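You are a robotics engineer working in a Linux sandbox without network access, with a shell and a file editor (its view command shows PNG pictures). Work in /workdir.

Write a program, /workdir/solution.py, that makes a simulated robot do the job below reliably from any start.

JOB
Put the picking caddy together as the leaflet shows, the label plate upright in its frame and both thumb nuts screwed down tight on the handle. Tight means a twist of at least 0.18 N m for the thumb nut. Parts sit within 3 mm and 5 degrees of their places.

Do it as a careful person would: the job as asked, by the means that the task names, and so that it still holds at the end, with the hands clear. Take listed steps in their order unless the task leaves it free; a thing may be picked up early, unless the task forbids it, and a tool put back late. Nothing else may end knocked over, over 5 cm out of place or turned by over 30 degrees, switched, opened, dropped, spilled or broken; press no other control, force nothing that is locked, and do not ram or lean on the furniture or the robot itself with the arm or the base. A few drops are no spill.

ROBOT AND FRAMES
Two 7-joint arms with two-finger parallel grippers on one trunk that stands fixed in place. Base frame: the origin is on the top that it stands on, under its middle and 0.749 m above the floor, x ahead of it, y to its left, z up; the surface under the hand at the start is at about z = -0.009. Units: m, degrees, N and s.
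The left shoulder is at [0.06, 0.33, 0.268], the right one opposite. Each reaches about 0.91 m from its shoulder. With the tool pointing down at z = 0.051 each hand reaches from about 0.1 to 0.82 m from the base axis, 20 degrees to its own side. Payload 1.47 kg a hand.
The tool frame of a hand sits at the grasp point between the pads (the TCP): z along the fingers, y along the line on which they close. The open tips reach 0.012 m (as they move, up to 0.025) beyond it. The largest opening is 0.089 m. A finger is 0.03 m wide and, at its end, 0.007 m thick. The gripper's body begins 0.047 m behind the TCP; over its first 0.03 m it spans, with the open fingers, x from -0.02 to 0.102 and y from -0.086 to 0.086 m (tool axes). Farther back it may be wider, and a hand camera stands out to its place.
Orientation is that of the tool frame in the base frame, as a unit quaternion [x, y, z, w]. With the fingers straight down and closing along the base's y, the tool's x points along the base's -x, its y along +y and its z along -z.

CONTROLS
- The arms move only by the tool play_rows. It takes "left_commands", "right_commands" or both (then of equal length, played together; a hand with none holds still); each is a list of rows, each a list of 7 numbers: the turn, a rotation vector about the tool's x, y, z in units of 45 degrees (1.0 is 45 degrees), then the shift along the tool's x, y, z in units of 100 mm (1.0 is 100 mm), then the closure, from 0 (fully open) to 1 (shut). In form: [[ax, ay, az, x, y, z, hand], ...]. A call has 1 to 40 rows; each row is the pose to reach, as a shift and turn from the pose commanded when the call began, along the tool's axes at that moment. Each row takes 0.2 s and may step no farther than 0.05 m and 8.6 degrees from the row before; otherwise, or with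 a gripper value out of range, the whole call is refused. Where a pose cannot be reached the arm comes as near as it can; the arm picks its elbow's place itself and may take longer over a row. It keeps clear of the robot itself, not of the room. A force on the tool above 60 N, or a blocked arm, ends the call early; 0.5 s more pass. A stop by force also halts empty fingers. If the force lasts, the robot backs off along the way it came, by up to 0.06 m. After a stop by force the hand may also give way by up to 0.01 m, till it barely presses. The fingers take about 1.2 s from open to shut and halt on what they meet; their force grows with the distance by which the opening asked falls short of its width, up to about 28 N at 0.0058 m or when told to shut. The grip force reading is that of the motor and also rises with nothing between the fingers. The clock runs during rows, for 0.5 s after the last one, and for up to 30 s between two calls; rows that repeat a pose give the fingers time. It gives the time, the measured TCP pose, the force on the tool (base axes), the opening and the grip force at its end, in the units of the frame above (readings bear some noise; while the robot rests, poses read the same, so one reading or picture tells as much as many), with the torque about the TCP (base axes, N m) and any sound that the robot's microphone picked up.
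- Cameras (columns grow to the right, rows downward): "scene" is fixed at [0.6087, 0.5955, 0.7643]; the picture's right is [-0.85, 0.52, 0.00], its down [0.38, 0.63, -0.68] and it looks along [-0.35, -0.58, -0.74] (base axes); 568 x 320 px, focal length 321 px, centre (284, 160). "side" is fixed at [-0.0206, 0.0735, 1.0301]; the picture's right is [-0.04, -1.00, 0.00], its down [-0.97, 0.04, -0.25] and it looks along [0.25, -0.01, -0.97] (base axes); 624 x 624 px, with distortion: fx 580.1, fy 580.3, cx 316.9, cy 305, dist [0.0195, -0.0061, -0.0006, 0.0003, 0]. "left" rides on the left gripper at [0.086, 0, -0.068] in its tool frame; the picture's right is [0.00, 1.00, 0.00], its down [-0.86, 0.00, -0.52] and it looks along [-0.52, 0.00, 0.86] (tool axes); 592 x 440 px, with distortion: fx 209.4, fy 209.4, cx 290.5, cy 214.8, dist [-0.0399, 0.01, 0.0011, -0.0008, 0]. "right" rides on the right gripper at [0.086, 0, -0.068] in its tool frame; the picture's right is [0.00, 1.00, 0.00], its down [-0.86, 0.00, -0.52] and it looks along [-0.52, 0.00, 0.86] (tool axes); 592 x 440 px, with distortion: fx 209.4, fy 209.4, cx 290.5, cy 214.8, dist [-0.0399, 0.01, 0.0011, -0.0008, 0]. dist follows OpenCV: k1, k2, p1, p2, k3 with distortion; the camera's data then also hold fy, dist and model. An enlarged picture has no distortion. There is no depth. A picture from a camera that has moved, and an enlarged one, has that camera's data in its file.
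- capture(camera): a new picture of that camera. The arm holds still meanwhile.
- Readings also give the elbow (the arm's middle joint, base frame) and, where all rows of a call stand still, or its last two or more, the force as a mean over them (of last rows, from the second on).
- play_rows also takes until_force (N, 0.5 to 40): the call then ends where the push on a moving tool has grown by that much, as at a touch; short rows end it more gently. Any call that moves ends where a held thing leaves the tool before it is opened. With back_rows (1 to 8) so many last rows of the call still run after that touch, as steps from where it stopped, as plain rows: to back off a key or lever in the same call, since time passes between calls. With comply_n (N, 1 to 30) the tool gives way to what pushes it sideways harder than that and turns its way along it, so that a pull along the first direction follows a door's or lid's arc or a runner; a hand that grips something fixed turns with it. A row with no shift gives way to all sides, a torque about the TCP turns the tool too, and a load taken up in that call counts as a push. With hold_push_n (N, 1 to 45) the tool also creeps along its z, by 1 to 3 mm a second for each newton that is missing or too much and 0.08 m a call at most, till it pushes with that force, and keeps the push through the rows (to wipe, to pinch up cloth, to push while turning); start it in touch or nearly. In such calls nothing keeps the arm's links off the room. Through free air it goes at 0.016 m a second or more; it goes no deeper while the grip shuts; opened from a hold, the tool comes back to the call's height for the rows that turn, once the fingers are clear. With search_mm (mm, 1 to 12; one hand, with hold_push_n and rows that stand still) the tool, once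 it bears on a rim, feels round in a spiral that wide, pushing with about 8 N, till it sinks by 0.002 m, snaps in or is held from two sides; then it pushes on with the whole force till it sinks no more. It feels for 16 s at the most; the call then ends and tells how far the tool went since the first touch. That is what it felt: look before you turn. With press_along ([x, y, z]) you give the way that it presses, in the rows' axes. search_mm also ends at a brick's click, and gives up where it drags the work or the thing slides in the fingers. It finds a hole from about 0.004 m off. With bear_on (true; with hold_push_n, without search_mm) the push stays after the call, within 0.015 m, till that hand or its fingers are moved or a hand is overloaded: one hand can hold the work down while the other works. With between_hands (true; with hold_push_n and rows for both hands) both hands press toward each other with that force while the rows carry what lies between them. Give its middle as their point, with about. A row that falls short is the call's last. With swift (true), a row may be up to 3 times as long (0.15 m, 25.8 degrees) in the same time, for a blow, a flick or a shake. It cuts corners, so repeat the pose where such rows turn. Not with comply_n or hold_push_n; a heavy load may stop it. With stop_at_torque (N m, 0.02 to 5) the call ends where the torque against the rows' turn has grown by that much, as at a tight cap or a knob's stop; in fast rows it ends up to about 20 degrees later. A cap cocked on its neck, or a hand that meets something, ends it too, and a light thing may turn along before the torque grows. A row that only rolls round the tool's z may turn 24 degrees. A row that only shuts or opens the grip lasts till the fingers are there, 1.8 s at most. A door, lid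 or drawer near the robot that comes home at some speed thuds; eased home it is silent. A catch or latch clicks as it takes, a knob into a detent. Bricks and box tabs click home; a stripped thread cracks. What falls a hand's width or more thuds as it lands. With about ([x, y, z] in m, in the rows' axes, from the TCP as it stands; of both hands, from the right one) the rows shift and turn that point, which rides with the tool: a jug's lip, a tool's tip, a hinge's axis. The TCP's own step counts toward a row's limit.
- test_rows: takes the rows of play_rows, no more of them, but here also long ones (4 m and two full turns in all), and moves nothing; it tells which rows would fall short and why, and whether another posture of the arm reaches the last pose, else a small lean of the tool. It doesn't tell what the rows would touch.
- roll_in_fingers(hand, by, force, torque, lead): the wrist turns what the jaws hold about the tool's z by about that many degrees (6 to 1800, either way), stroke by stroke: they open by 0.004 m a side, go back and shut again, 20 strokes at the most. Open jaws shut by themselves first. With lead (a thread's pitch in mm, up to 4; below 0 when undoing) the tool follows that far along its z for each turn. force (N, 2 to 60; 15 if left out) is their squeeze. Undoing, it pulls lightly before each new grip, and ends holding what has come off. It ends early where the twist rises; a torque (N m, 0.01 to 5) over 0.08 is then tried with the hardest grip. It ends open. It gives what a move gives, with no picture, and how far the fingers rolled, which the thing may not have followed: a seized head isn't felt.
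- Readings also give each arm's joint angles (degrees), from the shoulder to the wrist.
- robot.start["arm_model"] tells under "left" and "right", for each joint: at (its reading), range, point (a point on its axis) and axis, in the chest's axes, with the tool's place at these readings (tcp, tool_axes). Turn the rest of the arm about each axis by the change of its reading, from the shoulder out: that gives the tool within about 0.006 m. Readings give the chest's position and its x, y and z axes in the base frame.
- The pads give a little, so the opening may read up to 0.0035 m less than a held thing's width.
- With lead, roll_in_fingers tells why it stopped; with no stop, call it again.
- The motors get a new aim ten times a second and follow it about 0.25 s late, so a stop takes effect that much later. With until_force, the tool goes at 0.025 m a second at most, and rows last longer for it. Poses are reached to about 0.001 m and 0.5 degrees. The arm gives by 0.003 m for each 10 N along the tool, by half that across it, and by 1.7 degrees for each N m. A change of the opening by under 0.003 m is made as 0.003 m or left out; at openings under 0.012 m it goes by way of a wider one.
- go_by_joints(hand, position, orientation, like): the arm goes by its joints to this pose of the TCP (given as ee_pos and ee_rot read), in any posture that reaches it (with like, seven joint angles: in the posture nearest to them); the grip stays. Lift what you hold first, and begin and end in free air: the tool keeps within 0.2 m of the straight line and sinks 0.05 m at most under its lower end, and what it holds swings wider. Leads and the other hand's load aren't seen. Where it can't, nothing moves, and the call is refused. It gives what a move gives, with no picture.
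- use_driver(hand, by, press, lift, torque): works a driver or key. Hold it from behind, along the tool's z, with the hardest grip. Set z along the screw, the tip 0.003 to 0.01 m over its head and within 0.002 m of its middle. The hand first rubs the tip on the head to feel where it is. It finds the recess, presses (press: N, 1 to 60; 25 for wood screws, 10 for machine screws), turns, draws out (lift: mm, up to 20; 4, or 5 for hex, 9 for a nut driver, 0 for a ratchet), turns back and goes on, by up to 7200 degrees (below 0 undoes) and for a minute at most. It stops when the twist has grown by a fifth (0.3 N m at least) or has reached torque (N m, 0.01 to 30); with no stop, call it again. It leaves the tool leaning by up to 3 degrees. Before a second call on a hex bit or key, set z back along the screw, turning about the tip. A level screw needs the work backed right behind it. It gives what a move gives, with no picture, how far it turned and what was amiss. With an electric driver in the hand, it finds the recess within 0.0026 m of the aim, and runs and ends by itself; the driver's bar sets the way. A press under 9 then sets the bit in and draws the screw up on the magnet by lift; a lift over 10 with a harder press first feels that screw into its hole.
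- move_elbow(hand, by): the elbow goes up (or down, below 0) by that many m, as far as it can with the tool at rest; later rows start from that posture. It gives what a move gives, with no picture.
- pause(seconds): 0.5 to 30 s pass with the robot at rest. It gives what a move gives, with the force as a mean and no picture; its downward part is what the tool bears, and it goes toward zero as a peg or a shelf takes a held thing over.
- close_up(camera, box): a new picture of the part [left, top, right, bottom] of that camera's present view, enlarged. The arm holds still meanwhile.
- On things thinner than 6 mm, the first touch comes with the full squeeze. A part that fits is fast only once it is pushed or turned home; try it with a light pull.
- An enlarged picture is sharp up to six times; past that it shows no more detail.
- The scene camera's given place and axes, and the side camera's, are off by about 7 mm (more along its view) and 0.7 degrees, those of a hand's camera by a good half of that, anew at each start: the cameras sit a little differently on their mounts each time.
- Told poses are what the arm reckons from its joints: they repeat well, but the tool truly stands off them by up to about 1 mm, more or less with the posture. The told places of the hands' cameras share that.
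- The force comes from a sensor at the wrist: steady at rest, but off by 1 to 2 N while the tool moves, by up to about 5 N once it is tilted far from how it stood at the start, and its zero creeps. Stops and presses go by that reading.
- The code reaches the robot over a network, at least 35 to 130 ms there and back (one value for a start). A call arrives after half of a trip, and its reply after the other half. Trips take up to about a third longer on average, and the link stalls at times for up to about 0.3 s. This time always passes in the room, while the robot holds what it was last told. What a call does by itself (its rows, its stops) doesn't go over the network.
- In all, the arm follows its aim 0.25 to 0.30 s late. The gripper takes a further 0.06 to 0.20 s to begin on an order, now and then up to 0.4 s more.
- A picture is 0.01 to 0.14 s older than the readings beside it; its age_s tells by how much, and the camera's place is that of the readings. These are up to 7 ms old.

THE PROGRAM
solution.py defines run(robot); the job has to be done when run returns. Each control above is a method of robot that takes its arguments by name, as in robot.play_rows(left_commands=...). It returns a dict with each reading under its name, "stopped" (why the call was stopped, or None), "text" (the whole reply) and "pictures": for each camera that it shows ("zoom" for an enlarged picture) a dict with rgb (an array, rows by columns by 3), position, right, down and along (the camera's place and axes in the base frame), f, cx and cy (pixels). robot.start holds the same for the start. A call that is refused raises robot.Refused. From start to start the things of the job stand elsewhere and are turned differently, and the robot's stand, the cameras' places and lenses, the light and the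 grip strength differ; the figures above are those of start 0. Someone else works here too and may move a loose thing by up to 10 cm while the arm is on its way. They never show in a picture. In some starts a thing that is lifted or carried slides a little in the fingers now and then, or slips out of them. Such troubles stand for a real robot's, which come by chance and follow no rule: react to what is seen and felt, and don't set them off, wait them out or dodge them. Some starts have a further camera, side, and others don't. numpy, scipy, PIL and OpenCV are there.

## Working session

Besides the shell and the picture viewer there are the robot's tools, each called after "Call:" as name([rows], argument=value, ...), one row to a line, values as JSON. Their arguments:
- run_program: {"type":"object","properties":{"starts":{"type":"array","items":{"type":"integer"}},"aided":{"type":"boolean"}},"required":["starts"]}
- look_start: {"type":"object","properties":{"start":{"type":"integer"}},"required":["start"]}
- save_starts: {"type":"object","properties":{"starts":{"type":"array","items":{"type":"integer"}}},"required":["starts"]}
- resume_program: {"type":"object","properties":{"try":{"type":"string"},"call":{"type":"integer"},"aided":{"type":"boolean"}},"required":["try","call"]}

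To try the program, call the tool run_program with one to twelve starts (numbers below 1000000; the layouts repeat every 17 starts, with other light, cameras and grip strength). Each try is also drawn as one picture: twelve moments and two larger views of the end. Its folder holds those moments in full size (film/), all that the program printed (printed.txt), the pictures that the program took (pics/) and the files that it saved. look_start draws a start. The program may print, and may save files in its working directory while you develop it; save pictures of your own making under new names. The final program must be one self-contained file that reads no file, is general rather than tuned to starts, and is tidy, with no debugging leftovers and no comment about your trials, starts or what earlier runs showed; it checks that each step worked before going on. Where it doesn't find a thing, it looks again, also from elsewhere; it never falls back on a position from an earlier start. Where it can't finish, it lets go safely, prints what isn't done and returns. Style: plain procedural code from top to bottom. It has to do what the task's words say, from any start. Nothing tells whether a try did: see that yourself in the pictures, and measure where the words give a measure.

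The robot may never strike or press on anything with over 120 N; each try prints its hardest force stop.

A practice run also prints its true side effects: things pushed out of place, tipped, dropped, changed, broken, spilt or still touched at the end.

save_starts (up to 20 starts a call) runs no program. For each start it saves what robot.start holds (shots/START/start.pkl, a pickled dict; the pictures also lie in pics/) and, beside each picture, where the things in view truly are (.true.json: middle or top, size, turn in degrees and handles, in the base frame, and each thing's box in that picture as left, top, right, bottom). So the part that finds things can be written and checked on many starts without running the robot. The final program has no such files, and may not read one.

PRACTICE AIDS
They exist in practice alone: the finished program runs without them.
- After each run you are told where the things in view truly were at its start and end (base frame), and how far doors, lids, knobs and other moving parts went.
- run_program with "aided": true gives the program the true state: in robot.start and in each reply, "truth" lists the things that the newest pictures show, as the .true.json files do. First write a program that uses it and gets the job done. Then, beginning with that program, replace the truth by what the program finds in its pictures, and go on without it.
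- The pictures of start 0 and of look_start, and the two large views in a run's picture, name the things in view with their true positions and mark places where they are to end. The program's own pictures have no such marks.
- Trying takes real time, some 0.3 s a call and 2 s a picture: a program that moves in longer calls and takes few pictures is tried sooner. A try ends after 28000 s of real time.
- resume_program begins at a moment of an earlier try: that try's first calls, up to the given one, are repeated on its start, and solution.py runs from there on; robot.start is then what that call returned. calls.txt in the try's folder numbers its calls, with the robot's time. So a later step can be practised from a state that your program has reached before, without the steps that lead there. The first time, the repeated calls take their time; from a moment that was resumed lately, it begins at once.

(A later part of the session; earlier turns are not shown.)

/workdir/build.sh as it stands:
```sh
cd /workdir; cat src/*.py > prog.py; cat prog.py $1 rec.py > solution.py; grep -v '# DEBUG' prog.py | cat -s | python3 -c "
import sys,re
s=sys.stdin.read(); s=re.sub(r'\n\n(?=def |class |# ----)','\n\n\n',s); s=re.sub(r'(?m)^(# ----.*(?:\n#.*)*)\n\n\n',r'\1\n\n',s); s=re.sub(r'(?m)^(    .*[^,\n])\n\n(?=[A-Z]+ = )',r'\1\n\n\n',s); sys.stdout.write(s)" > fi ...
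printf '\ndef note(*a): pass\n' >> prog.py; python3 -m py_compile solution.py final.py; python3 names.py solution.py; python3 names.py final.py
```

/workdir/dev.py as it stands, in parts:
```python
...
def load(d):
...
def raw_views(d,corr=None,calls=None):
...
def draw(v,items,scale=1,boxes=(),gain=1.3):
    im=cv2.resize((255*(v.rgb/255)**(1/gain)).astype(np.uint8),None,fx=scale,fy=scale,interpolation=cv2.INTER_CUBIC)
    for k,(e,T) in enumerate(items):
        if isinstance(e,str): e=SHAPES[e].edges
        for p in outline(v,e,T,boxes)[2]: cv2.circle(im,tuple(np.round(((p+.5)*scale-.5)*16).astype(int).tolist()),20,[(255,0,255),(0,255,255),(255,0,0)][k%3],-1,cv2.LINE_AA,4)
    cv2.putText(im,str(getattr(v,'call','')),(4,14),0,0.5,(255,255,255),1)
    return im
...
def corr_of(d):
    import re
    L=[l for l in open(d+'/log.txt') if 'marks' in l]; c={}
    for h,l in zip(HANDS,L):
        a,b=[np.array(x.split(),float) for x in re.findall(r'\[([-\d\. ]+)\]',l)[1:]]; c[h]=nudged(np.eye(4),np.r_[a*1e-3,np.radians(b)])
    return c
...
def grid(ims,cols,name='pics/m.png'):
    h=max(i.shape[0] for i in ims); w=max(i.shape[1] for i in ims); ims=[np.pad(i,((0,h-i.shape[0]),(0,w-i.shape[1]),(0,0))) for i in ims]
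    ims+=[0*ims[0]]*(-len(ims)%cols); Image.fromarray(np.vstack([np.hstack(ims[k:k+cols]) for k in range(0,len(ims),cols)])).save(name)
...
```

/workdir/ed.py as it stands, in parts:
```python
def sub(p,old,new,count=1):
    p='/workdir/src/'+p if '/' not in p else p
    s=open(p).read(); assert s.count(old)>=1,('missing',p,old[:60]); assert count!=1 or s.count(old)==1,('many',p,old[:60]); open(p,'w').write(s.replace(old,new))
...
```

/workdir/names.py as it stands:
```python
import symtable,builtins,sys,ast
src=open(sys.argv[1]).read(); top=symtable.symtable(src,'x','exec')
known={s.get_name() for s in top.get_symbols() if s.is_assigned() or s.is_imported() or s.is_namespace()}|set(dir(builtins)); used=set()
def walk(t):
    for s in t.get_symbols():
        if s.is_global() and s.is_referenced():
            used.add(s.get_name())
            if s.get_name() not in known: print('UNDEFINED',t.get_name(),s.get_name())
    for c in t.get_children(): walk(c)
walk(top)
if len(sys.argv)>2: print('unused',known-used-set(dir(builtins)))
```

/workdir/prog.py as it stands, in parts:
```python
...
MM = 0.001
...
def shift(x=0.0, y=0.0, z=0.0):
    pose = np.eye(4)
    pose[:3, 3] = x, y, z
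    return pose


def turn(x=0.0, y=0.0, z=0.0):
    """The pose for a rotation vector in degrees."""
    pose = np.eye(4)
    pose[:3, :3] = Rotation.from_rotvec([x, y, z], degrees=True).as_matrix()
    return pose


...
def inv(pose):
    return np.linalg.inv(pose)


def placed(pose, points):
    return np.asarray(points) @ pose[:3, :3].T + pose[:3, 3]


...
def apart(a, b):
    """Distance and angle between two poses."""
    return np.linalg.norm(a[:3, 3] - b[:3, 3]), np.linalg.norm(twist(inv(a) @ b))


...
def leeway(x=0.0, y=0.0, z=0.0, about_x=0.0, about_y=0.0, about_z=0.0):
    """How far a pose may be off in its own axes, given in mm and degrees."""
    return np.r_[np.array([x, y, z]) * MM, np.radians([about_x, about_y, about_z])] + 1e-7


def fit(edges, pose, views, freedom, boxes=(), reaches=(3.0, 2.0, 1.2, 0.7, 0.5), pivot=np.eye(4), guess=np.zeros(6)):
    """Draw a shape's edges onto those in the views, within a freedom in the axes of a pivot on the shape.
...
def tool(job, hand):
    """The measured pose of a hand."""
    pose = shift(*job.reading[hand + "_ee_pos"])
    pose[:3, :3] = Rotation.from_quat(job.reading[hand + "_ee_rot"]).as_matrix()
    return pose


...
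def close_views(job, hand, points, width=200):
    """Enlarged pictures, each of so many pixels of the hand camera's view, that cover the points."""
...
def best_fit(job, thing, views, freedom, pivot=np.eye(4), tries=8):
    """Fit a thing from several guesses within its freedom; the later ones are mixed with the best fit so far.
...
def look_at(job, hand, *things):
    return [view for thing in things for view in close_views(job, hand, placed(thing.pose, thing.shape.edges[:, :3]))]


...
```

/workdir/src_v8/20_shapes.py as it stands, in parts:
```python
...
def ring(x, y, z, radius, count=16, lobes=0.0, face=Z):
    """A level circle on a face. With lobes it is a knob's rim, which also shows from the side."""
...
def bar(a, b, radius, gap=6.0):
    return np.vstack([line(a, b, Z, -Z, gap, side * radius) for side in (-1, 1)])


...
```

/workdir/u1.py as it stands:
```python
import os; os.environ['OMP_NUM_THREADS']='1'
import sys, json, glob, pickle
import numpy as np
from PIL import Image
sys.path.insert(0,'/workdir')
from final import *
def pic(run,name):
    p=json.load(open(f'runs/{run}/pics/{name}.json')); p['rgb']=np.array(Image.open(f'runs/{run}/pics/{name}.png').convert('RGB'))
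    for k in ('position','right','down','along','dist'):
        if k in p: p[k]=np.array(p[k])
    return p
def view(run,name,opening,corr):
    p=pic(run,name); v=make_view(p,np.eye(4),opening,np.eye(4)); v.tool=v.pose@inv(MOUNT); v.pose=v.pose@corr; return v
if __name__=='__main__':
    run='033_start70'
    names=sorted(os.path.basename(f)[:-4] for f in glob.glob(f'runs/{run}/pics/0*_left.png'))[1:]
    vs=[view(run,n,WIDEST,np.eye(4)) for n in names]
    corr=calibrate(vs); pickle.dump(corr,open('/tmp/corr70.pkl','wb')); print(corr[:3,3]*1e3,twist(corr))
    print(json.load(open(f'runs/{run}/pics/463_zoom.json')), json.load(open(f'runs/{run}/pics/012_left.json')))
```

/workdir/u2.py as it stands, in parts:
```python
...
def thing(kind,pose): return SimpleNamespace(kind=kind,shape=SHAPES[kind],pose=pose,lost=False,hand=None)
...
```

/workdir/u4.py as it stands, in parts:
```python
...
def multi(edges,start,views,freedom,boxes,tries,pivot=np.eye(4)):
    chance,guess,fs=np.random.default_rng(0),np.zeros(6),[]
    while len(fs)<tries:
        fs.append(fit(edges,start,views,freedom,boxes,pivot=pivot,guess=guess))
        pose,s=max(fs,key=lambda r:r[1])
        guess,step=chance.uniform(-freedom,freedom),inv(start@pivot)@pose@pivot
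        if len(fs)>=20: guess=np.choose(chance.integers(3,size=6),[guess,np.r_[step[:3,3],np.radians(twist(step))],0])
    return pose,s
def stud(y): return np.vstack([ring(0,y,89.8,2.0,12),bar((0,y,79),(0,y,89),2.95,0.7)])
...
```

View /tmp/m.png

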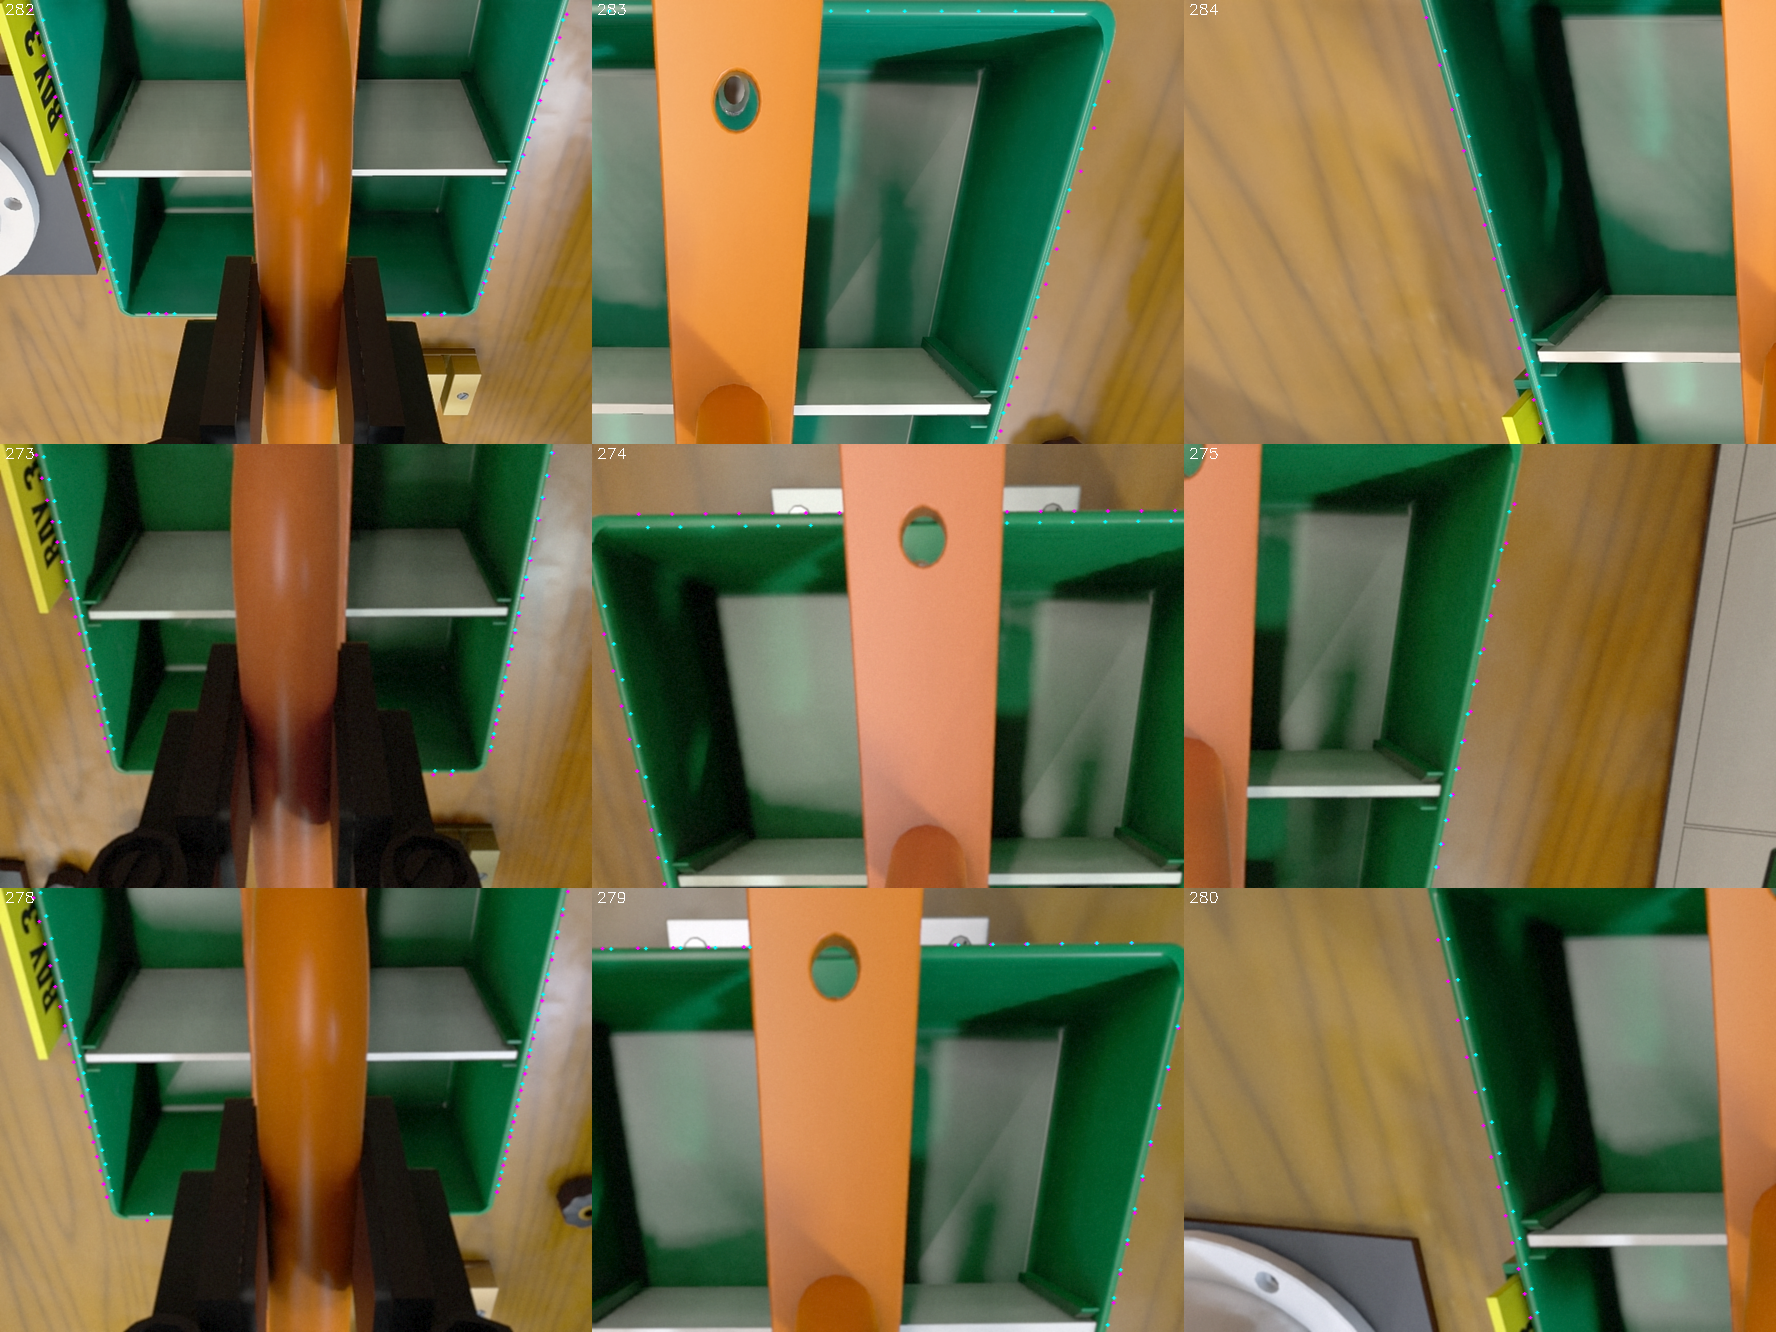

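```bash
cd /workdir && sed -n 78,90p src/90_run.py && sed -n 138,200p src/90_run.py && grep -n "^# The table under" -B3 -A4 src/20_shapes.py
```

```text
    return True


def check_hold(job, thing, views, freedom, tries=8):
    """See how a thing sits in the fingers now. Tells whether the views show that."""
    seen = best_fit(job, thing, views, freedom, thing.grasp.anchor @ shift(z=8 * MM), tries)
    thing.grasp = altered(thing.grasp, pose=inv(thing.pose) @ tool(job, thing.hand))
    return seen


def hold_out(job, thing, goal, second):
    """Hold a thing out to the other hand, which comes up to look at it."""
    other = OTHER[thing.hand]
    return thing.pose[2, 3] - goal[2, 3]


def insert(job, thing, seat):
    """Bring a held thing over its seat, look closely, and lower it in. Where it catches, feel for the way."""
    hand, shape = thing.hand, thing.shape
    hover = raised(job.tub.pose @ seat @ thing.grasp.pose, shape.entry + 25 * MM)
    freedom = {"handle": leeway(0, 0, 12, 2, 3, 0.5), "nut": leeway(0, 1, 9)}.get(thing.kind, leeway(0, 1, 0))
    travel(job, hand, hover)
    for _ in range(2):
        best_fit(job, job.tub, look_at(job, hand, job.tub), leeway(2, 2, 0, 0, 0, 0.5), tries=4)
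        check_hold(job, thing, look_at(job, hand, thing), freedom)
        spy(job, hand, thing, "hover")  # DEBUG
        goal = job.tub.pose @ seat
        for feel in ({}, {"search_mm": 4}):
            if lower(job, thing, goal, shape.entry, 7) < shape.slack or press(job, thing, goal, **feel) < shape.slack:
                return
        spy(job, hand, thing, "stuck")  # DEBUG
        follow(job, hand, [raised(job.aim[hand], hover[2, 3] - job.aim[hand][2, 3])], 0.005)
    thing.measured = False
    raise Setback("it does not go in")


def screw_down(job, nut):
    """Turn a nut that is held on its stud till it stops. It counts as tight once a fresh grip gets it no farther."""
    hand, rolled = nut.hand, 0
    for _ in range(5):
        job.reading = job.robot.roll_in_fingers(hand=hand, by=1080, force=20, torque=0.29, lead=1.0)
        job.aim[hand] = tool(job, hand)
        rolled += job.reading["fingers rolled"]
        print("  roll", [l for l in job.reading["text"].split("\n") if not l.startswith(("left", "right", "chest", "clock"))])  # DEBUG
        if job.reading["stopped"]:
            break
    nut.tight = "torque asked for" in (job.reading["stopped"] or "") and rolled < 30


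# ---------------------------------------------------------------- the job

def offset(job, thing, seat):
    """How far a thing is from its seat, sideways and in height."""
    x, y, z = np.abs(placed(inv(job.tub.pose @ seat), thing.pose[:3, 3]))
    return max(x, y), z


def is_seated(job, thing, seat):
    aside, height = offset(job, thing, seat)
    if thing.hand or thing.lost or height > 2.8 * MM:
        return False
    if thing.kind == "nut":
        return thing.tight and aside < 6 * MM
    return aside < 3.5 * MM and min(apart(thing.pose, pose)[1] for pose in turned(thing, job.tub.pose @ seat)) < 4


def carry_out(job, thing, seat, plan):
    """Take a thing and, as planned, hold it out, set it down, put it in its seat or screw it down there."""
    hand, resting = plan.hand, not thing.hand
    aside, height = offset(job, thing, seat)
    on_stud = thing.kind == "nut" and aside < 6 * MM and height < thing.shape.slack
    if hand != thing.hand:
        take(job, thing, hand, plan.grasp)
    if resting and not on_stud:
        lift(job, thing)
    park(job, OTHER[hand])
186-    (shift(*SHOULDER[hand]) @ turn(z=yaw), np.array([radius, 0.4 * radius, height]))
187-    for hand, yaw, (radius, height) in product(HANDS, (0, 45, 90, 135), [(0.046, 0.3), (0.057, 0.008)])]
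188-
189:# The table under its own height, and the wall behind it in the tub's frame.
190-TABLE = box(-999, 999, -999, 999, -99, -2)
191-WALL = box(485, 600, -1500, 1500, 0, 999)
192-
193-# Where the parts belong, in the tub's frame, in the leaflet's order.
```

```bash
cd /workdir && python3 - <<'E'
from ed import sub, fn
sub('20_shapes.py', "# Where the parts belong, in the tub's frame", """# The edges of a stud, from a nut's seat.
STUD = np.vstack([ring(0, 0, 11.8, 2.0, 24), bar((0, 0, 1), (0, 0, 11), 2.95, 0.7)])

# Where the parts belong, in the tub's frame""")
sub('90_run.py', '''def offset(job, thing, seat):
    """How far a thing is from its seat, sideways and in height."""
    x, y, z = np.abs(placed(inv(job.tub.pose @ seat), thing.pose[:3, 3]))
    return max(x, y), z


''', '')
sub('90_run.py', 'def insert(job, thing, seat):', '''def check_seat(job, thing, seat):
    """See just where the tub stands under a held thing, for it has some play: by its rim, or for a nut by the stud."""
    if thing.kind == "nut":
        goal = job.tub.pose @ seat
        views = close_views(job, thing.hand, placed(goal, STUD[:, :3]))
        fits = [fit(STUD, goal @ shift(x * MM, y * MM), views, leeway(3, 3))
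                for x, y in product(range(-4, 5, 2), repeat=2)]
        pose, support = max(fits, key=lambda result: result[1])
        print("  stud", ((pose - goal)[:2, 3] * 1e3).round(1), round(support, 2))  # DEBUG
        if support > 0.4:
            job.tub.pose = pose @ inv(seat)
            return
    best_fit(job, job.tub, look_at(job, thing.hand, job.tub), leeway(2, 2, 0, 0, 0, 0.5), tries=4)


def offset(job, thing, seat):
    """How far a thing is from its seat, sideways and in height."""
    x, y, z = np.abs(placed(inv(job.tub.pose @ seat), thing.pose[:3, 3]))
    return max(x, y), z


def has_entered(job, thing, seat):
    """Whether a thing is down in its guides or on its studs, and not beside them."""
    aside, height = offset(job, thing, seat)
    return aside < 6 * MM and height < thing.shape.slack


def insert(job, thing, seat):''')
sub('90_run.py', '''        best_fit(job, job.tub, look_at(job, hand, job.tub), leeway(2, 2, 0, 0, 0, 0.5), tries=4)
''', '''        check_seat(job, thing, seat)
''')
sub('90_run.py', '''< shape.slack:
                return
        spy''', '''< shape.slack:
                break
        if has_entered(job, thing, seat):
            return
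        spy''')
sub('90_run.py', '''    aside, height = offset(job, thing, seat)
    on_stud = thing.kind == "nut" and aside < 6 * MM and height < thing.shape.slack
''', '''    on_stud = thing.kind == "nut" and has_entered(job, thing, seat)
''')
E
cat > u8.py <<'E'
from u4 import *
def find_stud(goal,views):
    fs=[fit(STUD,goal@shift(x*MM,y*MM),views,leeway(3,3)) for x,y in product(range(-4,5,2),repeat=2)]
    p,s=max(fs,key=lambda r:r[1]); return p,s,max([t for q,t in fs if apart(p,q)[0]>1.2*MM]+[0])
def one(r):
    F=fits(r[0],('tub','nut'),r[1],r[1]+2); f=F[0]; v=F[1].views[:1]
    y=110*np.sign(placed(inv(f.pose),v[0].tool[:3,3])[1]); seat=shift(0,y*MM,78*MM)
    B=multi(stud(y),f.pose,f.views+v,leeway(3,3),f.boxes,12)[0]@seat
    ch=np.random.default_rng(r[1]); out=[]
    for g in [f.before@seat]+[B@shift(*ch.uniform(-4,4,2)*MM) for _ in range(4)]:
        p,s,s2=find_stud(g,v); out.append((apart(p,B)[0]*1e3,s,s2,apart(g,B)[0]*1e3))
    return out
R=pickle.load(open('/tmp/u4.pkl','rb')); O=np.array(Pool(2).map(one,R))
print('prior error',np.percentile(O[:,0,3],[50,90,100]),'err',np.percentile(O[...,0],[50,90,99,100]),'support',np.percentile(O[...,1],[0,1,10,50]),'rival',np.percentile(O[...,2],[50,90,100]),'margin',np.percentile(O[...,1]-O[...,2],[0,1,5,50]))
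for r,o in zip(R,O):
    if o[:,0].max()>0.8: print(r[0],r[1],o[:,0].round(1),o[:,1].round(2),o[:,2].round(2))
import u1
corr=pickle.load(open('/tmp/corr70.pkl','rb')); true=shift(0.335,0.285,-0.009)@turn(z=-6)
for n,y in ((390,-.11),(466,.11)):
    g=true@shift(0,y,.078); p,s,s2=find_stud(g@shift(3*MM),[u1.view('033_start70',f'{n}_zoom',0.0265,corr)]); print(n,(inv(g)@p)[:2,3]*1e3,s,s2)
E
timeout 560 python3 u8.py
```

```text
prior error [1.2232 2.8086 4.2569] err [0.0347 0.0687 0.1279 0.1373] support [0.4757 0.5043 0.6644 0.8036] rival [0.4436 0.5256 0.6167] margin [0.0116 0.0774 0.1659 0.3415]
390 [ 1.1632 -0.4557] 0.824816452042442 0.5259603718171398
466 [-0.7591 -0.8569] 0.8390601323499648 0.5290287649566645
```

```bash
cd /workdir && cat > x5.py <<'E'


_check_seat = check_seat
def check_seat(job, thing, seat):
    _check_seat(job, thing, seat)
    if thing.kind == "nut" and not hasattr(thing, "fooled"):
        thing.fooled = True
        a = (thing.rested[0, 3] * 1e5) % 360
        job.tub.pose = shift(*5 * MM * turn(z=a)[:2, 0]) @ job.tub.pose
        print("  FOOL", round(a))
E
sh build.sh x5.py; awk 'length>120' final.py | wc -l
```

```text
0
```

Call:
run_program(starts=[70,3,6,12], aided=true)

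```text
start 70: the program ran to its end; ended at 946 s after 463 calls; force stops 0; side effects: none; picture: runs/037_start70/film.png
truly, at the start (base frame, m): long partition middle [0.406, 0.0, 0.029], turned -96.0 degrees; short divider middle [0.431, 0.621, 0.028], turned -6.0 degrees; short divider middle [0.425, 0.571, 0.028], turned -6.0 degrees; short divider middle [0.42, 0.522, 0.028], turned -6.0 degrees; short divider middle [0.415, 0.472, 0.028], turned -6.0 degrees; label plate middle [0.311, 0.538, 0.021], turned -96.0 degrees; carry handle middle [0.195, -0.114, 0.023], turned 21.0 degrees; thumb nut middle [0.488, 0.043, -0.001], turned 23.0 degrees; thumb nut middle [0.583, 0.007, -0.001], turned -76.0 degrees; caddy tub middle [0.331, 0.285, 0.036], turned -96.0 degrees; leaflet middle [0.614, 0.359, 0.124], turned -98.0 degrees
truly, at the end (base frame, m): long partition middle [0.336, 0.284, 0.028], turned -96.0 degrees; short divider middle [0.301, 0.329, 0.027], turned -5.0 degrees; short divider middle [0.38, 0.321, 0.027], turned -6.0 degrees; short divider middle [0.293, 0.245, 0.027], turned -5.0 degrees; short divider middle [0.371, 0.237, 0.027], turned -6.0 degrees; label plate middle [0.254, 0.291, 0.05], turned 84.0 degrees; carry handle middle [0.336, 0.282, 0.095], turned -96.0 degrees; thumb nut middle [0.347, 0.393, 0.077], turned 107.0 degrees; thumb nut middle [0.325, 0.174, 0.077], turned -120.0 degrees
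[463] The caddy is put together.

start 3: the program ran to its end; ended at 988 s after 552 calls; force stops 0; side effects: none; picture: runs/037_start3/film.png
truly, at the start (base frame, m): long partition middle [0.372, -0.123, 0.031], turned -93.0 degrees; short divider middle [0.364, 0.498, 0.03], turned -3.0 degrees; short divider middle [0.361, 0.448, 0.03], turned -3.0 degrees; short divider middle [0.359, 0.398, 0.03], turned -3.0 degrees; short divider middle [0.356, 0.348, 0.03], turned -3.0 degrees; label plate middle [0.249, 0.409, 0.023], turned -93.0 degrees; carry handle middle [0.192, -0.012, 0.025], turned 170.0 degrees; thumb nut middle [0.423, 0.195, 0.001], turned 19.0 degrees; thumb nut middle [0.127, -0.205, 0.001], turned -101.0 degrees; leaflet middle [0.599, 0.186, 0.125], turned -106.0 degrees; caddy tub middle [0.283, 0.157, 0.038], turned -93.0 degrees
truly, at the end (base frame, m): long partition middle [0.287, 0.156, 0.03], turned -93.0 degrees; short divider middle [0.249, 0.2, 0.029], turned -3.0 degrees; short divider middle [0.328, 0.197, 0.029], turned -2.0 degrees; short divider middle [0.246, 0.116, 0.029], turned -3.0 degrees; short divider middle [0.325, 0.113, 0.029], turned -2.0 degrees; label plate middle [0.205, 0.16, 0.052], turned 87.0 degrees; carry handle middle [0.287, 0.157, 0.097], turned 87.0 degrees; thumb nut middle [0.292, 0.266, 0.079], turned -66.0 degrees; thumb nut middle [0.282, 0.047, 0.079], turned -115.0 degrees
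[552] The caddy is put together.

start 6: the program ran to its end; ended at 1107 s after 536 calls; force stops 0; side effects: none; picture: runs/037_start6/film.png
truly, at the start (base frame, m): long partition middle [0.353, -0.503, 0.029], turned -90.0 degrees; short divider middle [0.313, 0.117, 0.028], turned 0.0 degrees; short divider middle [0.313, 0.067, 0.028], turned 0.0 degrees; short divider middle [0.313, 0.017, 0.028], turned 0.0 degrees; short divider middle [0.313, -0.033, 0.028], turned 0.0 degrees; label plate middle [0.203, 0.022, 0.021], turned -90.0 degrees; carry handle middle [0.046, -0.544, 0.023], turned -128.0 degrees; thumb nut middle [0.394, -0.233, -0.001], turned 80.0 degrees; thumb nut middle [0.262, -0.474, -0.001], turned 30.0 degrees; leaflet middle [0.57, -0.165, 0.123], turned -77.0 degrees; caddy tub middle [0.249, -0.228, 0.036], turned -90.0 degrees
truly, at the end (base frame, m): long partition middle [0.254, -0.229, 0.028], turned 90.0 degrees; short divider middle [0.214, -0.187, 0.027], turned 0.0 degrees; short divider middle [0.293, -0.187, 0.027], turned 1.0 degrees; short divider middle [0.215, -0.272, 0.027], turned 0.0 degrees; short divider middle [0.294, -0.27, 0.027], turned 0.0 degrees; label plate middle [0.172, -0.23, 0.05], turned -90.0 degrees; carry handle middle [0.254, -0.228, 0.095], turned 91.0 degrees; thumb nut middle [0.253, -0.119, 0.077], turned 112.0 degrees; thumb nut middle [0.254, -0.339, 0.077], turned 24.0 degrees
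[536] The caddy is put together.

start 12: the program ran to its end; ended at 903 s after 462 calls; force stops 0; side effects: none; picture: runs/037_start12/film.png
truly, at the start (base frame, m): long partition middle [0.416, -0.54, 0.033], turned -84.0 degrees; short divider middle [0.316, 0.073, 0.031], turned 6.0 degrees; short divider middle [0.321, 0.023, 0.031], turned 6.0 degrees; short divider middle [0.325, -0.026, 0.031], turned 6.0 degrees; short divider middle [0.33, -0.076, 0.031], turned 6.0 degrees; label plate middle [0.215, -0.032, 0.024], turned -84.0 degrees; carry handle middle [0.179, -0.569, 0.026], turned 115.0 degrees; thumb nut middle [0.468, -0.448, 0.002], turned -85.0 degrees; thumb nut middle [0.376, -0.6, 0.002], turned -138.0 degrees; leaflet middle [0.621, -0.283, 0.127], turned -75.0 degrees; caddy tub middle [0.286, -0.276, 0.039], turned -84.0 degrees
truly, at the end (base frame, m): long partition middle [0.291, -0.276, 0.032], turned 96.0 degrees; short divider middle [0.247, -0.239, 0.03], turned 6.0 degrees; short divider middle [0.326, -0.231, 0.03], turned 6.0 degrees; short divider middle [0.256, -0.322, 0.03], turned 6.0 degrees; short divider middle [0.335, -0.314, 0.03], turned 6.0 degrees; label plate middle [0.209, -0.285, 0.053], turned -84.0 degrees; carry handle middle [0.291, -0.277, 0.098], turned -85.0 degrees; thumb nut middle [0.28, -0.167, 0.08], turned -58.0 degrees; thumb nut middle [0.301, -0.386, 0.08], turned 166.0 degrees
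[462] The caddy is put together.
```

```bash
cd /workdir && for s in 70 3 6 12; do echo "== $s"; sed -n '/DONE handle/,$p' runs/037_start$s/log.txt | grep -E "stud|FOOL|down|press|feel|Setback|DONE" | sed -E 's/\] \[-?[0-9.]+, .*/]/' | cut -c1-70 | tr '\n' ';' | tr -s ' '; echo; done
```

```text
== 70
[304] DONE handle;[322] stud [-0.1 0.7] 0.81;[322] FOOL 6;[325] down [ 0.9 -0. 12.7];[326] press [ 2. -0.7 12.9];[327] down [ 2. -0.7 12.9];[328] feel [10.5 2. 7.8];[331] stud [-6.3 -1.8] 0.84;[334] down [ 0.4 -0.4 6.6];[386] DONE nut;[403] stud [-0.8 1.2] 0.84;[403] FOOL 266;[406] down [-0.8 -1.1 13. ];[407] press [-1.1 -2. 12.9];[408] down [-1.1 -1.9 12.9];[409] feel [ 3.3 -3. 7. ];[461] DONE nut;
== 3
[304] DONE handle;[389] down [-0.3 0.1 0.8];[408] stud [-0.5 0.1] 0.81;[408] FOOL 14;[411] down [ 0.4 0. 12.5];[412] press [ 1.7 0.1 12.4];[413] down [ 0.5 0.5 12.5];[414] feel [ 6.7 -12.2 8.8];[417] stud [-4.7 -1.3] 0.83;[420] down [0.1 0.1 6.2];[472] DONE nut;[491] stud [-1.4 1.4] 0.77;[491] FOOL 139;[494] down [ 0.3 0.2 12.3];[495] press [ 1.8 1.5 12.5];[496] down [ 1.9 1.6 12.5];[497] feel [4.7 1.1 6.3];[550] DONE nut;
== 6
[327] DONE handle;[346] stud [ 0.8 -4.2] 0.8;[346] FOOL 287;[349] down [ 0.3 0.3 10.9];[350] press [ 1.2 1.7 11. ];[351] down [ 0.9 1.5 11. ];[352] feel [ 9.3 -4.3 -1.1];[355] stud [2.2 1.7] 0.43;[358] down [ 0.4 0.9 11. ];[359] press [ 1.1 1.7 11.3];[360] down [ 1.2 1.8 11.4];[361] feel [11.1 4. -0.7];[363] Setback with the nut: it does not go in;[369] down [ 0.6 -0.2 -1. ];[388] stud [-3.4 2.6] 0.72;[391] down [0.7 0.4 9.3];[392] press [1. 0.4 4.9];[444] DONE nut;[461] stud [-0.2 1.6] 0.81;[461] FOOL 107;[464] down [ 1.1 -0.2 11.4];[465] press [ 2.4 -0.4 11.3];[466] down [ 2.3 -0.3 11.3];[467] feel [ 9.2 6.7 -0.9];[470] stud [ 3.2 -0.4] 0.4;[476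] down [ 0.8 -0.3 10.9];[477] press [ 2.4 0. 11. ];[478] down [ 2.2 0.1 11. ];[479] feel [-0.5 -1.9 4.7];[534] DONE nut;
== 12
[307] DONE handle;[325] stud [-0.4 0.8] 0.8;[325] FOOL 116;[328] down [ 0.9 0.5 12.5];[329] press [ 1.5 0.8 12.5];[330] down [ 1.4 0.7 12.6];[331] feel [ 3.2 -1.3 6.6];[383] DONE nut;[400] stud [ 0. -3.7] 0.58;[400] FOOL 359;[403] down [ 1.5 -0.6 12.4];[404] press [ 1.7 -1. 12.1];[405] down [ 1.4 -0.9 12.1];[406] feel [-3.3 1.8 6.1];[459] DONE nut;
```

```bash
cd /workdir && cat > u9.py <<'E'
from dev import *
ims=[]
for d,calls in (('runs/037_start6',(346,355,388,461,470)),('runs/037_start12',(400,))):
    for c in calls:
        v=raw_views(d,corr_of(d),{c})[0]
        N=[n for n in pickle.load(open(d+'/notes.pkl','rb')) if n[1]=='refit' and n[0]<c][-1]; tub=N[7]
        y=0.11*np.sign(placed(inv(tub),v.tool[:3,3])[1]); goal=tub@shift(0,y,.078)
        fs=[fit(STUD,goal@shift(x*MM,y*MM),[v],leeway(3,3)) for x,y in product(range(-4,5,2),repeat=2)]
        p,s=max(fs,key=lambda r:r[1]); print(c,s,(p-goal)[:2,3]*1e3)
        ims.append(draw(v,[(STUD,p),(STUD[:24],goal)]))
grid(ims,3,'/tmp/m.png')
E
python3 u9.py
```

```text
346 0.7966648524177565 [ 0.7549 -4.2032]
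355 0.4325565234886287 [2.1576 1.6498]
388 0.719915592729273 [-3.479   2.5258]
461 0.8095250711743844 [-0.2088  1.5136]
470 0.39744283241720607 [ 3.2647 -0.3935]
400 0.5785238892500407 [ 0.0455 -3.7126]
```

View /tmp/m.png

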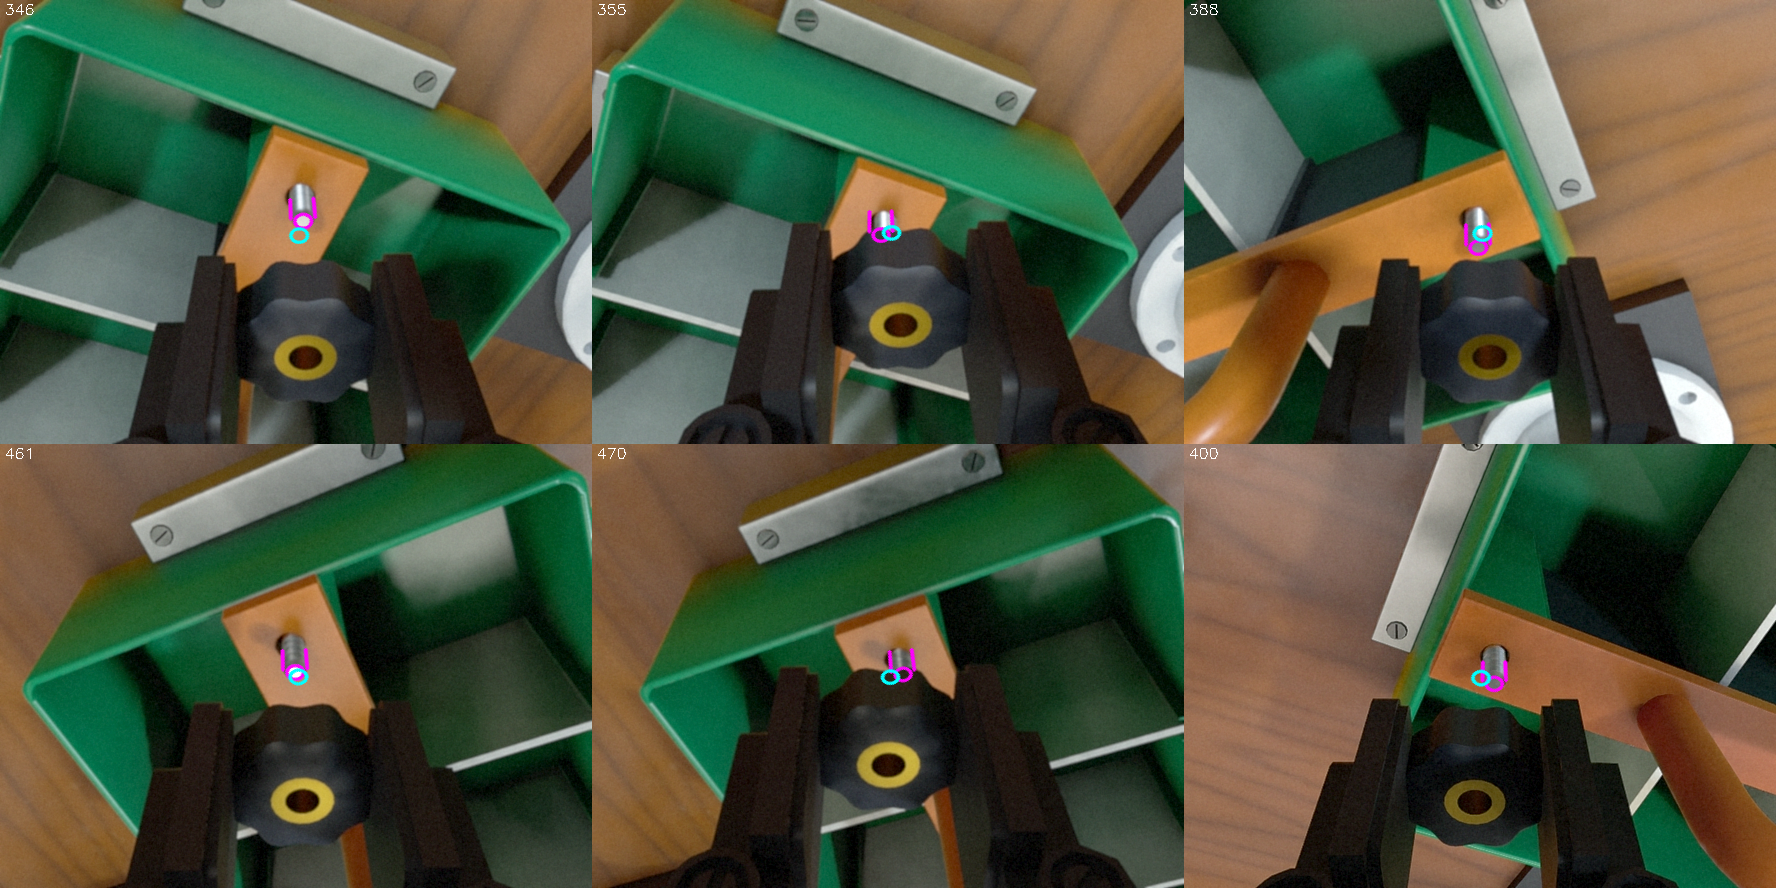

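```bash
cd /workdir && python3 - <<'E'
from ed import sub, fn
sub('90_run.py', "product(range(-4, 5, 2), repeat=2)", "product(range(-6, 7, 2), repeat=2)")
sub('90_run.py', "if support > 0.4:", "if support > 0.45:")
sub('90_run.py', "shape.entry + 25 * MM)", 'shape.entry + (35 if thing.kind == "nut" else 25) * MM)')
sub('90_run.py', "hover[2, 3] - job.aim[hand][2, 3])], 0.005)", "hover[2, 3] - job.aim[hand][2, 3]), hover], 0.005)")
E
sed -i 's/range(-4,5,2)/range(-6,7,2)/; s/uniform(-4,4,2)/uniform(-5,5,2)/' u8.py; timeout 560 python3 u8.py; sh build.sh x5.py; awk 'length>120' final.py | wc -l; sed -n '/^def check_seat/,/^def screw_down/p' final.py
```

```text
prior error [1.2232 2.8086 4.2569] err [0.0354 0.0689 0.1293 0.1425] support [0.4755 0.5044 0.6652 0.8038] rival [0.4584 0.5578 0.6176] margin [0.0065 0.0388 0.1609 0.3309]
390 [ 1.1632 -0.4557] 0.824816452042442 0.5259603718171398
466 [-0.7591 -0.8569] 0.8390601323499648 0.5290287649566645
0
def check_seat(job, thing, seat):
    """See just where the tub stands under a held thing, for it has some play: by its rim, or for a nut by the stud."""
    if thing.kind == "nut":
        goal = job.tub.pose @ seat
        views = close_views(job, thing.hand, placed(goal, STUD[:, :3]))
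        fits = [fit(STUD, goal @ shift(x * MM, y * MM), views, leeway(3, 3))
                for x, y in product(range(-6, 7, 2), repeat=2)]
        pose, support = max(fits, key=lambda result: result[1])
        if support > 0.45:
            job.tub.pose = pose @ inv(seat)
            return
    best_fit(job, job.tub, look_at(job, thing.hand, job.tub), leeway(2, 2, 0, 0, 0, 0.5), tries=4)


def offset(job, thing, seat):
    """How far a thing is from its seat, sideways and in height."""
    x, y, z = np.abs(placed(inv(job.tub.pose @ seat), thing.pose[:3, 3]))
    return max(x, y), z


def has_entered(job, thing, seat):
    """Whether a thing is down in its guides or on its studs, and not beside them."""
    aside, height = offset(job, thing, seat)
    return aside < 6 * MM and height < thing.shape.slack


def insert(job, thing, seat):
    """Bring a held thing over its seat, look closely, and lower it in. Where it catches, feel for the way."""
    hand, shape = thing.hand, thing.shape
    hover = raised(job.tub.pose @ seat @ thing.grasp.pose, shape.entry + (35 if thing.kind == "nut" else 25) * MM)
    freedom = {"handle": leeway(0, 0, 12, 2, 3, 0.5), "nut": leeway(0, 1, 9)}.get(thing.kind, leeway(0, 1, 0))
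    travel(job, hand, hover)
    for _ in range(2):
        check_seat(job, thing, seat)
        check_hold(job, thing, look_at(job, hand, thing), freedom)
        goal = job.tub.pose @ seat
        for feel in ({}, {"search_mm": 4}):
            if lower(job, thing, goal, shape.entry, 7) < shape.slack or press(job, thing, goal, **feel) < shape.slack:
                break
        if has_entered(job, thing, seat):
            return
        follow(job, hand, [raised(job.aim[hand], hover[2, 3] - job.aim[hand][2, 3]), hover], 0.005)
    thing.measured = False
    raise Setback("it does not go in")


def screw_down(job, nut):
```

Call:
run_program(starts=[6,12,9,15], aided=true)

```text
start 6: the program ran to its end; ended at 2066 s after 1012 calls; force stops 0; side effects: none; picture: runs/038_start6/film.png
truly, at the start (base frame, m): long partition middle [0.353, -0.503, 0.029], turned -90.0 degrees; short divider middle [0.313, 0.117, 0.028], turned 0.0 degrees; short divider middle [0.313, 0.067, 0.028], turned 0.0 degrees; short divider middle [0.313, 0.017, 0.028], turned 0.0 degrees; short divider middle [0.313, -0.033, 0.028], turned 0.0 degrees; label plate middle [0.203, 0.022, 0.021], turned -90.0 degrees; carry handle middle [0.046, -0.544, 0.023], turned -128.0 degrees; thumb nut middle [0.394, -0.233, -0.001], turned 80.0 degrees; thumb nut middle [0.262, -0.474, -0.001], turned 30.0 degrees; leaflet middle [0.57, -0.165, 0.123], turned -77.0 degrees; caddy tub middle [0.249, -0.228, 0.036], turned -90.0 degrees
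truly, at the end (base frame, m): long partition middle [0.254, -0.23, 0.028], turned 90.0 degrees; short divider middle [0.214, -0.188, 0.027], turned 0.0 degrees; short divider middle [0.294, -0.187, 0.027], turned 1.0 degrees; short divider middle [0.215, -0.272, 0.027], turned 0.0 degrees; short divider middle [0.294, -0.271, 0.027], turned 0.0 degrees; label plate middle [0.171, -0.23, 0.05], turned -90.0 degrees; carry handle middle [0.253, -0.229, 0.095], turned 90.0 degrees; thumb nut middle [0.253, -0.119, 0.077], turned 113.0 degrees; thumb nut middle [0.254, -0.339, 0.077], turned -19.0 degrees
[1012] The caddy is put together.

start 12: the program ran to its end; ended at 978 s after 510 calls; force stops 0; side effects: none; picture: runs/038_start12/film.png
truly, at the start (base frame, m): long partition middle [0.416, -0.54, 0.033], turned -84.0 degrees; short divider middle [0.316, 0.073, 0.031], turned 6.0 degrees; short divider middle [0.321, 0.023, 0.031], turned 6.0 degrees; short divider middle [0.325, -0.026, 0.031], turned 6.0 degrees; short divider middle [0.33, -0.076, 0.031], turned 6.0 degrees; label plate middle [0.215, -0.032, 0.024], turned -84.0 degrees; carry handle middle [0.179, -0.569, 0.026], turned 115.0 degrees; thumb nut middle [0.468, -0.448, 0.002], turned -85.0 degrees; thumb nut middle [0.376, -0.6, 0.002], turned -138.0 degrees; leaflet middle [0.621, -0.283, 0.127], turned -75.0 degrees; caddy tub middle [0.286, -0.276, 0.039], turned -84.0 degrees
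truly, at the end (base frame, m): long partition middle [0.29, -0.276, 0.032], turned 96.0 degrees; short divider middle [0.246, -0.239, 0.03], turned 7.0 degrees; short divider middle [0.325, -0.23, 0.03], turned 6.0 degrees; short divider middle [0.256, -0.322, 0.03], turned 7.0 degrees; short divider middle [0.334, -0.314, 0.03], turned 6.0 degrees; label plate middle [0.209, -0.285, 0.053], turned -84.0 degrees; carry handle middle [0.29, -0.276, 0.098], turned 96.0 degrees; thumb nut middle [0.278, -0.167, 0.08], turned -59.0 degrees; thumb nut middle [0.302, -0.386, 0.08], turned 163.0 degrees
[510] The caddy is put together.

start 9: the program ran to its end; ended at 1187 s after 844 calls; force stops 0; side effects: none; picture: runs/038_start9/film.png
truly, at the start (base frame, m): long partition middle [0.355, -0.365, 0.035], turned -97.0 degrees; short divider middle [0.387, 0.255, 0.033], turned -7.0 degrees; short divider middle [0.381, 0.205, 0.033], turned -7.0 degrees; short divider middle [0.375, 0.156, 0.033], turned -7.0 degrees; short divider middle [0.37, 0.106, 0.033], turned -7.0 degrees; label plate middle [0.267, 0.173, 0.026], turned -97.0 degrees; carry handle middle [0.468, -0.438, 0.028], turned -100.0 degrees; thumb nut middle [0.118, -0.266, 0.004], turned -7.0 degrees; thumb nut middle [0.293, -0.315, 0.004], turned 172.0 degrees; leaflet middle [0.63, -0.074, 0.129], turned -107.0 degrees; caddy tub middle [0.284, -0.08, 0.041], turned -97.0 degrees
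truly, at the end (base frame, m): long partition middle [0.288, -0.081, 0.034], turned 84.0 degrees; short divider middle [0.252, -0.035, 0.032], turned -6.0 degrees; short divider middle [0.331, -0.043, 0.032], turned -6.0 degrees; short divider middle [0.245, -0.119, 0.032], turned -6.0 degrees; short divider middle [0.323, -0.127, 0.032], turned -6.0 degrees; label plate middle [0.206, -0.072, 0.055], turned -96.0 degrees; carry handle middle [0.288, -0.082, 0.1], turned 84.0 degrees; thumb nut middle [0.299, 0.029, 0.082], turned 60.0 degrees; thumb nut middle [0.276, -0.19, 0.082], turned -165.0 degrees
[844] The caddy is put together.

start 15: the program ran to its end; ended at 1767 s after 1038 calls; force stops 0; side effects: none; picture: runs/038_start15/film.png
truly, at the start (base frame, m): long partition middle [0.378, -0.083, 0.032], turned -85.0 degrees; short divider middle [0.283, 0.531, 0.031], turned 5.0 degrees; short divider middle [0.288, 0.481, 0.031], turned 5.0 degrees; short divider middle [0.292, 0.431, 0.031], turned 5.0 degrees; short divider middle [0.296, 0.381, 0.031], turned 5.0 degrees; label plate middle [0.182, 0.426, 0.024], turned -85.0 degrees; carry handle middle [0.109, -0.12, 0.026], turned -83.0 degrees; thumb nut middle [0.116, 0.093, 0.002], turned 46.0 degrees; thumb nut middle [0.304, -0.044, 0.002], turned 77.0 degrees; leaflet middle [0.553, 0.154, 0.126], turned -81.0 degrees; caddy tub middle [0.25, 0.181, 0.039], turned -85.0 degrees
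truly, at the end (base frame, m): long partition middle [0.214, 0.127, 0.051], turned -94.0 degrees; short divider middle [0.178, 0.172, 0.05], turned -5.0 degrees; short divider middle [0.257, 0.166, 0.05], turned -5.0 degrees; short divider middle [0.171, 0.089, 0.05], turned -5.0 degrees; short divider middle [0.25, 0.082, 0.05], turned -4.0 degrees; label plate middle [0.132, 0.135, 0.073], turned 86.0 degrees; carry handle middle [0.214, 0.127, 0.118], turned -94.0 degrees; thumb nut middle [0.116, 0.093, 0.002], turned 46.0 degrees; thumb nut middle [0.206, 0.018, 0.1], turned 69.0 degrees
[1038] Not done: nut, nut
```

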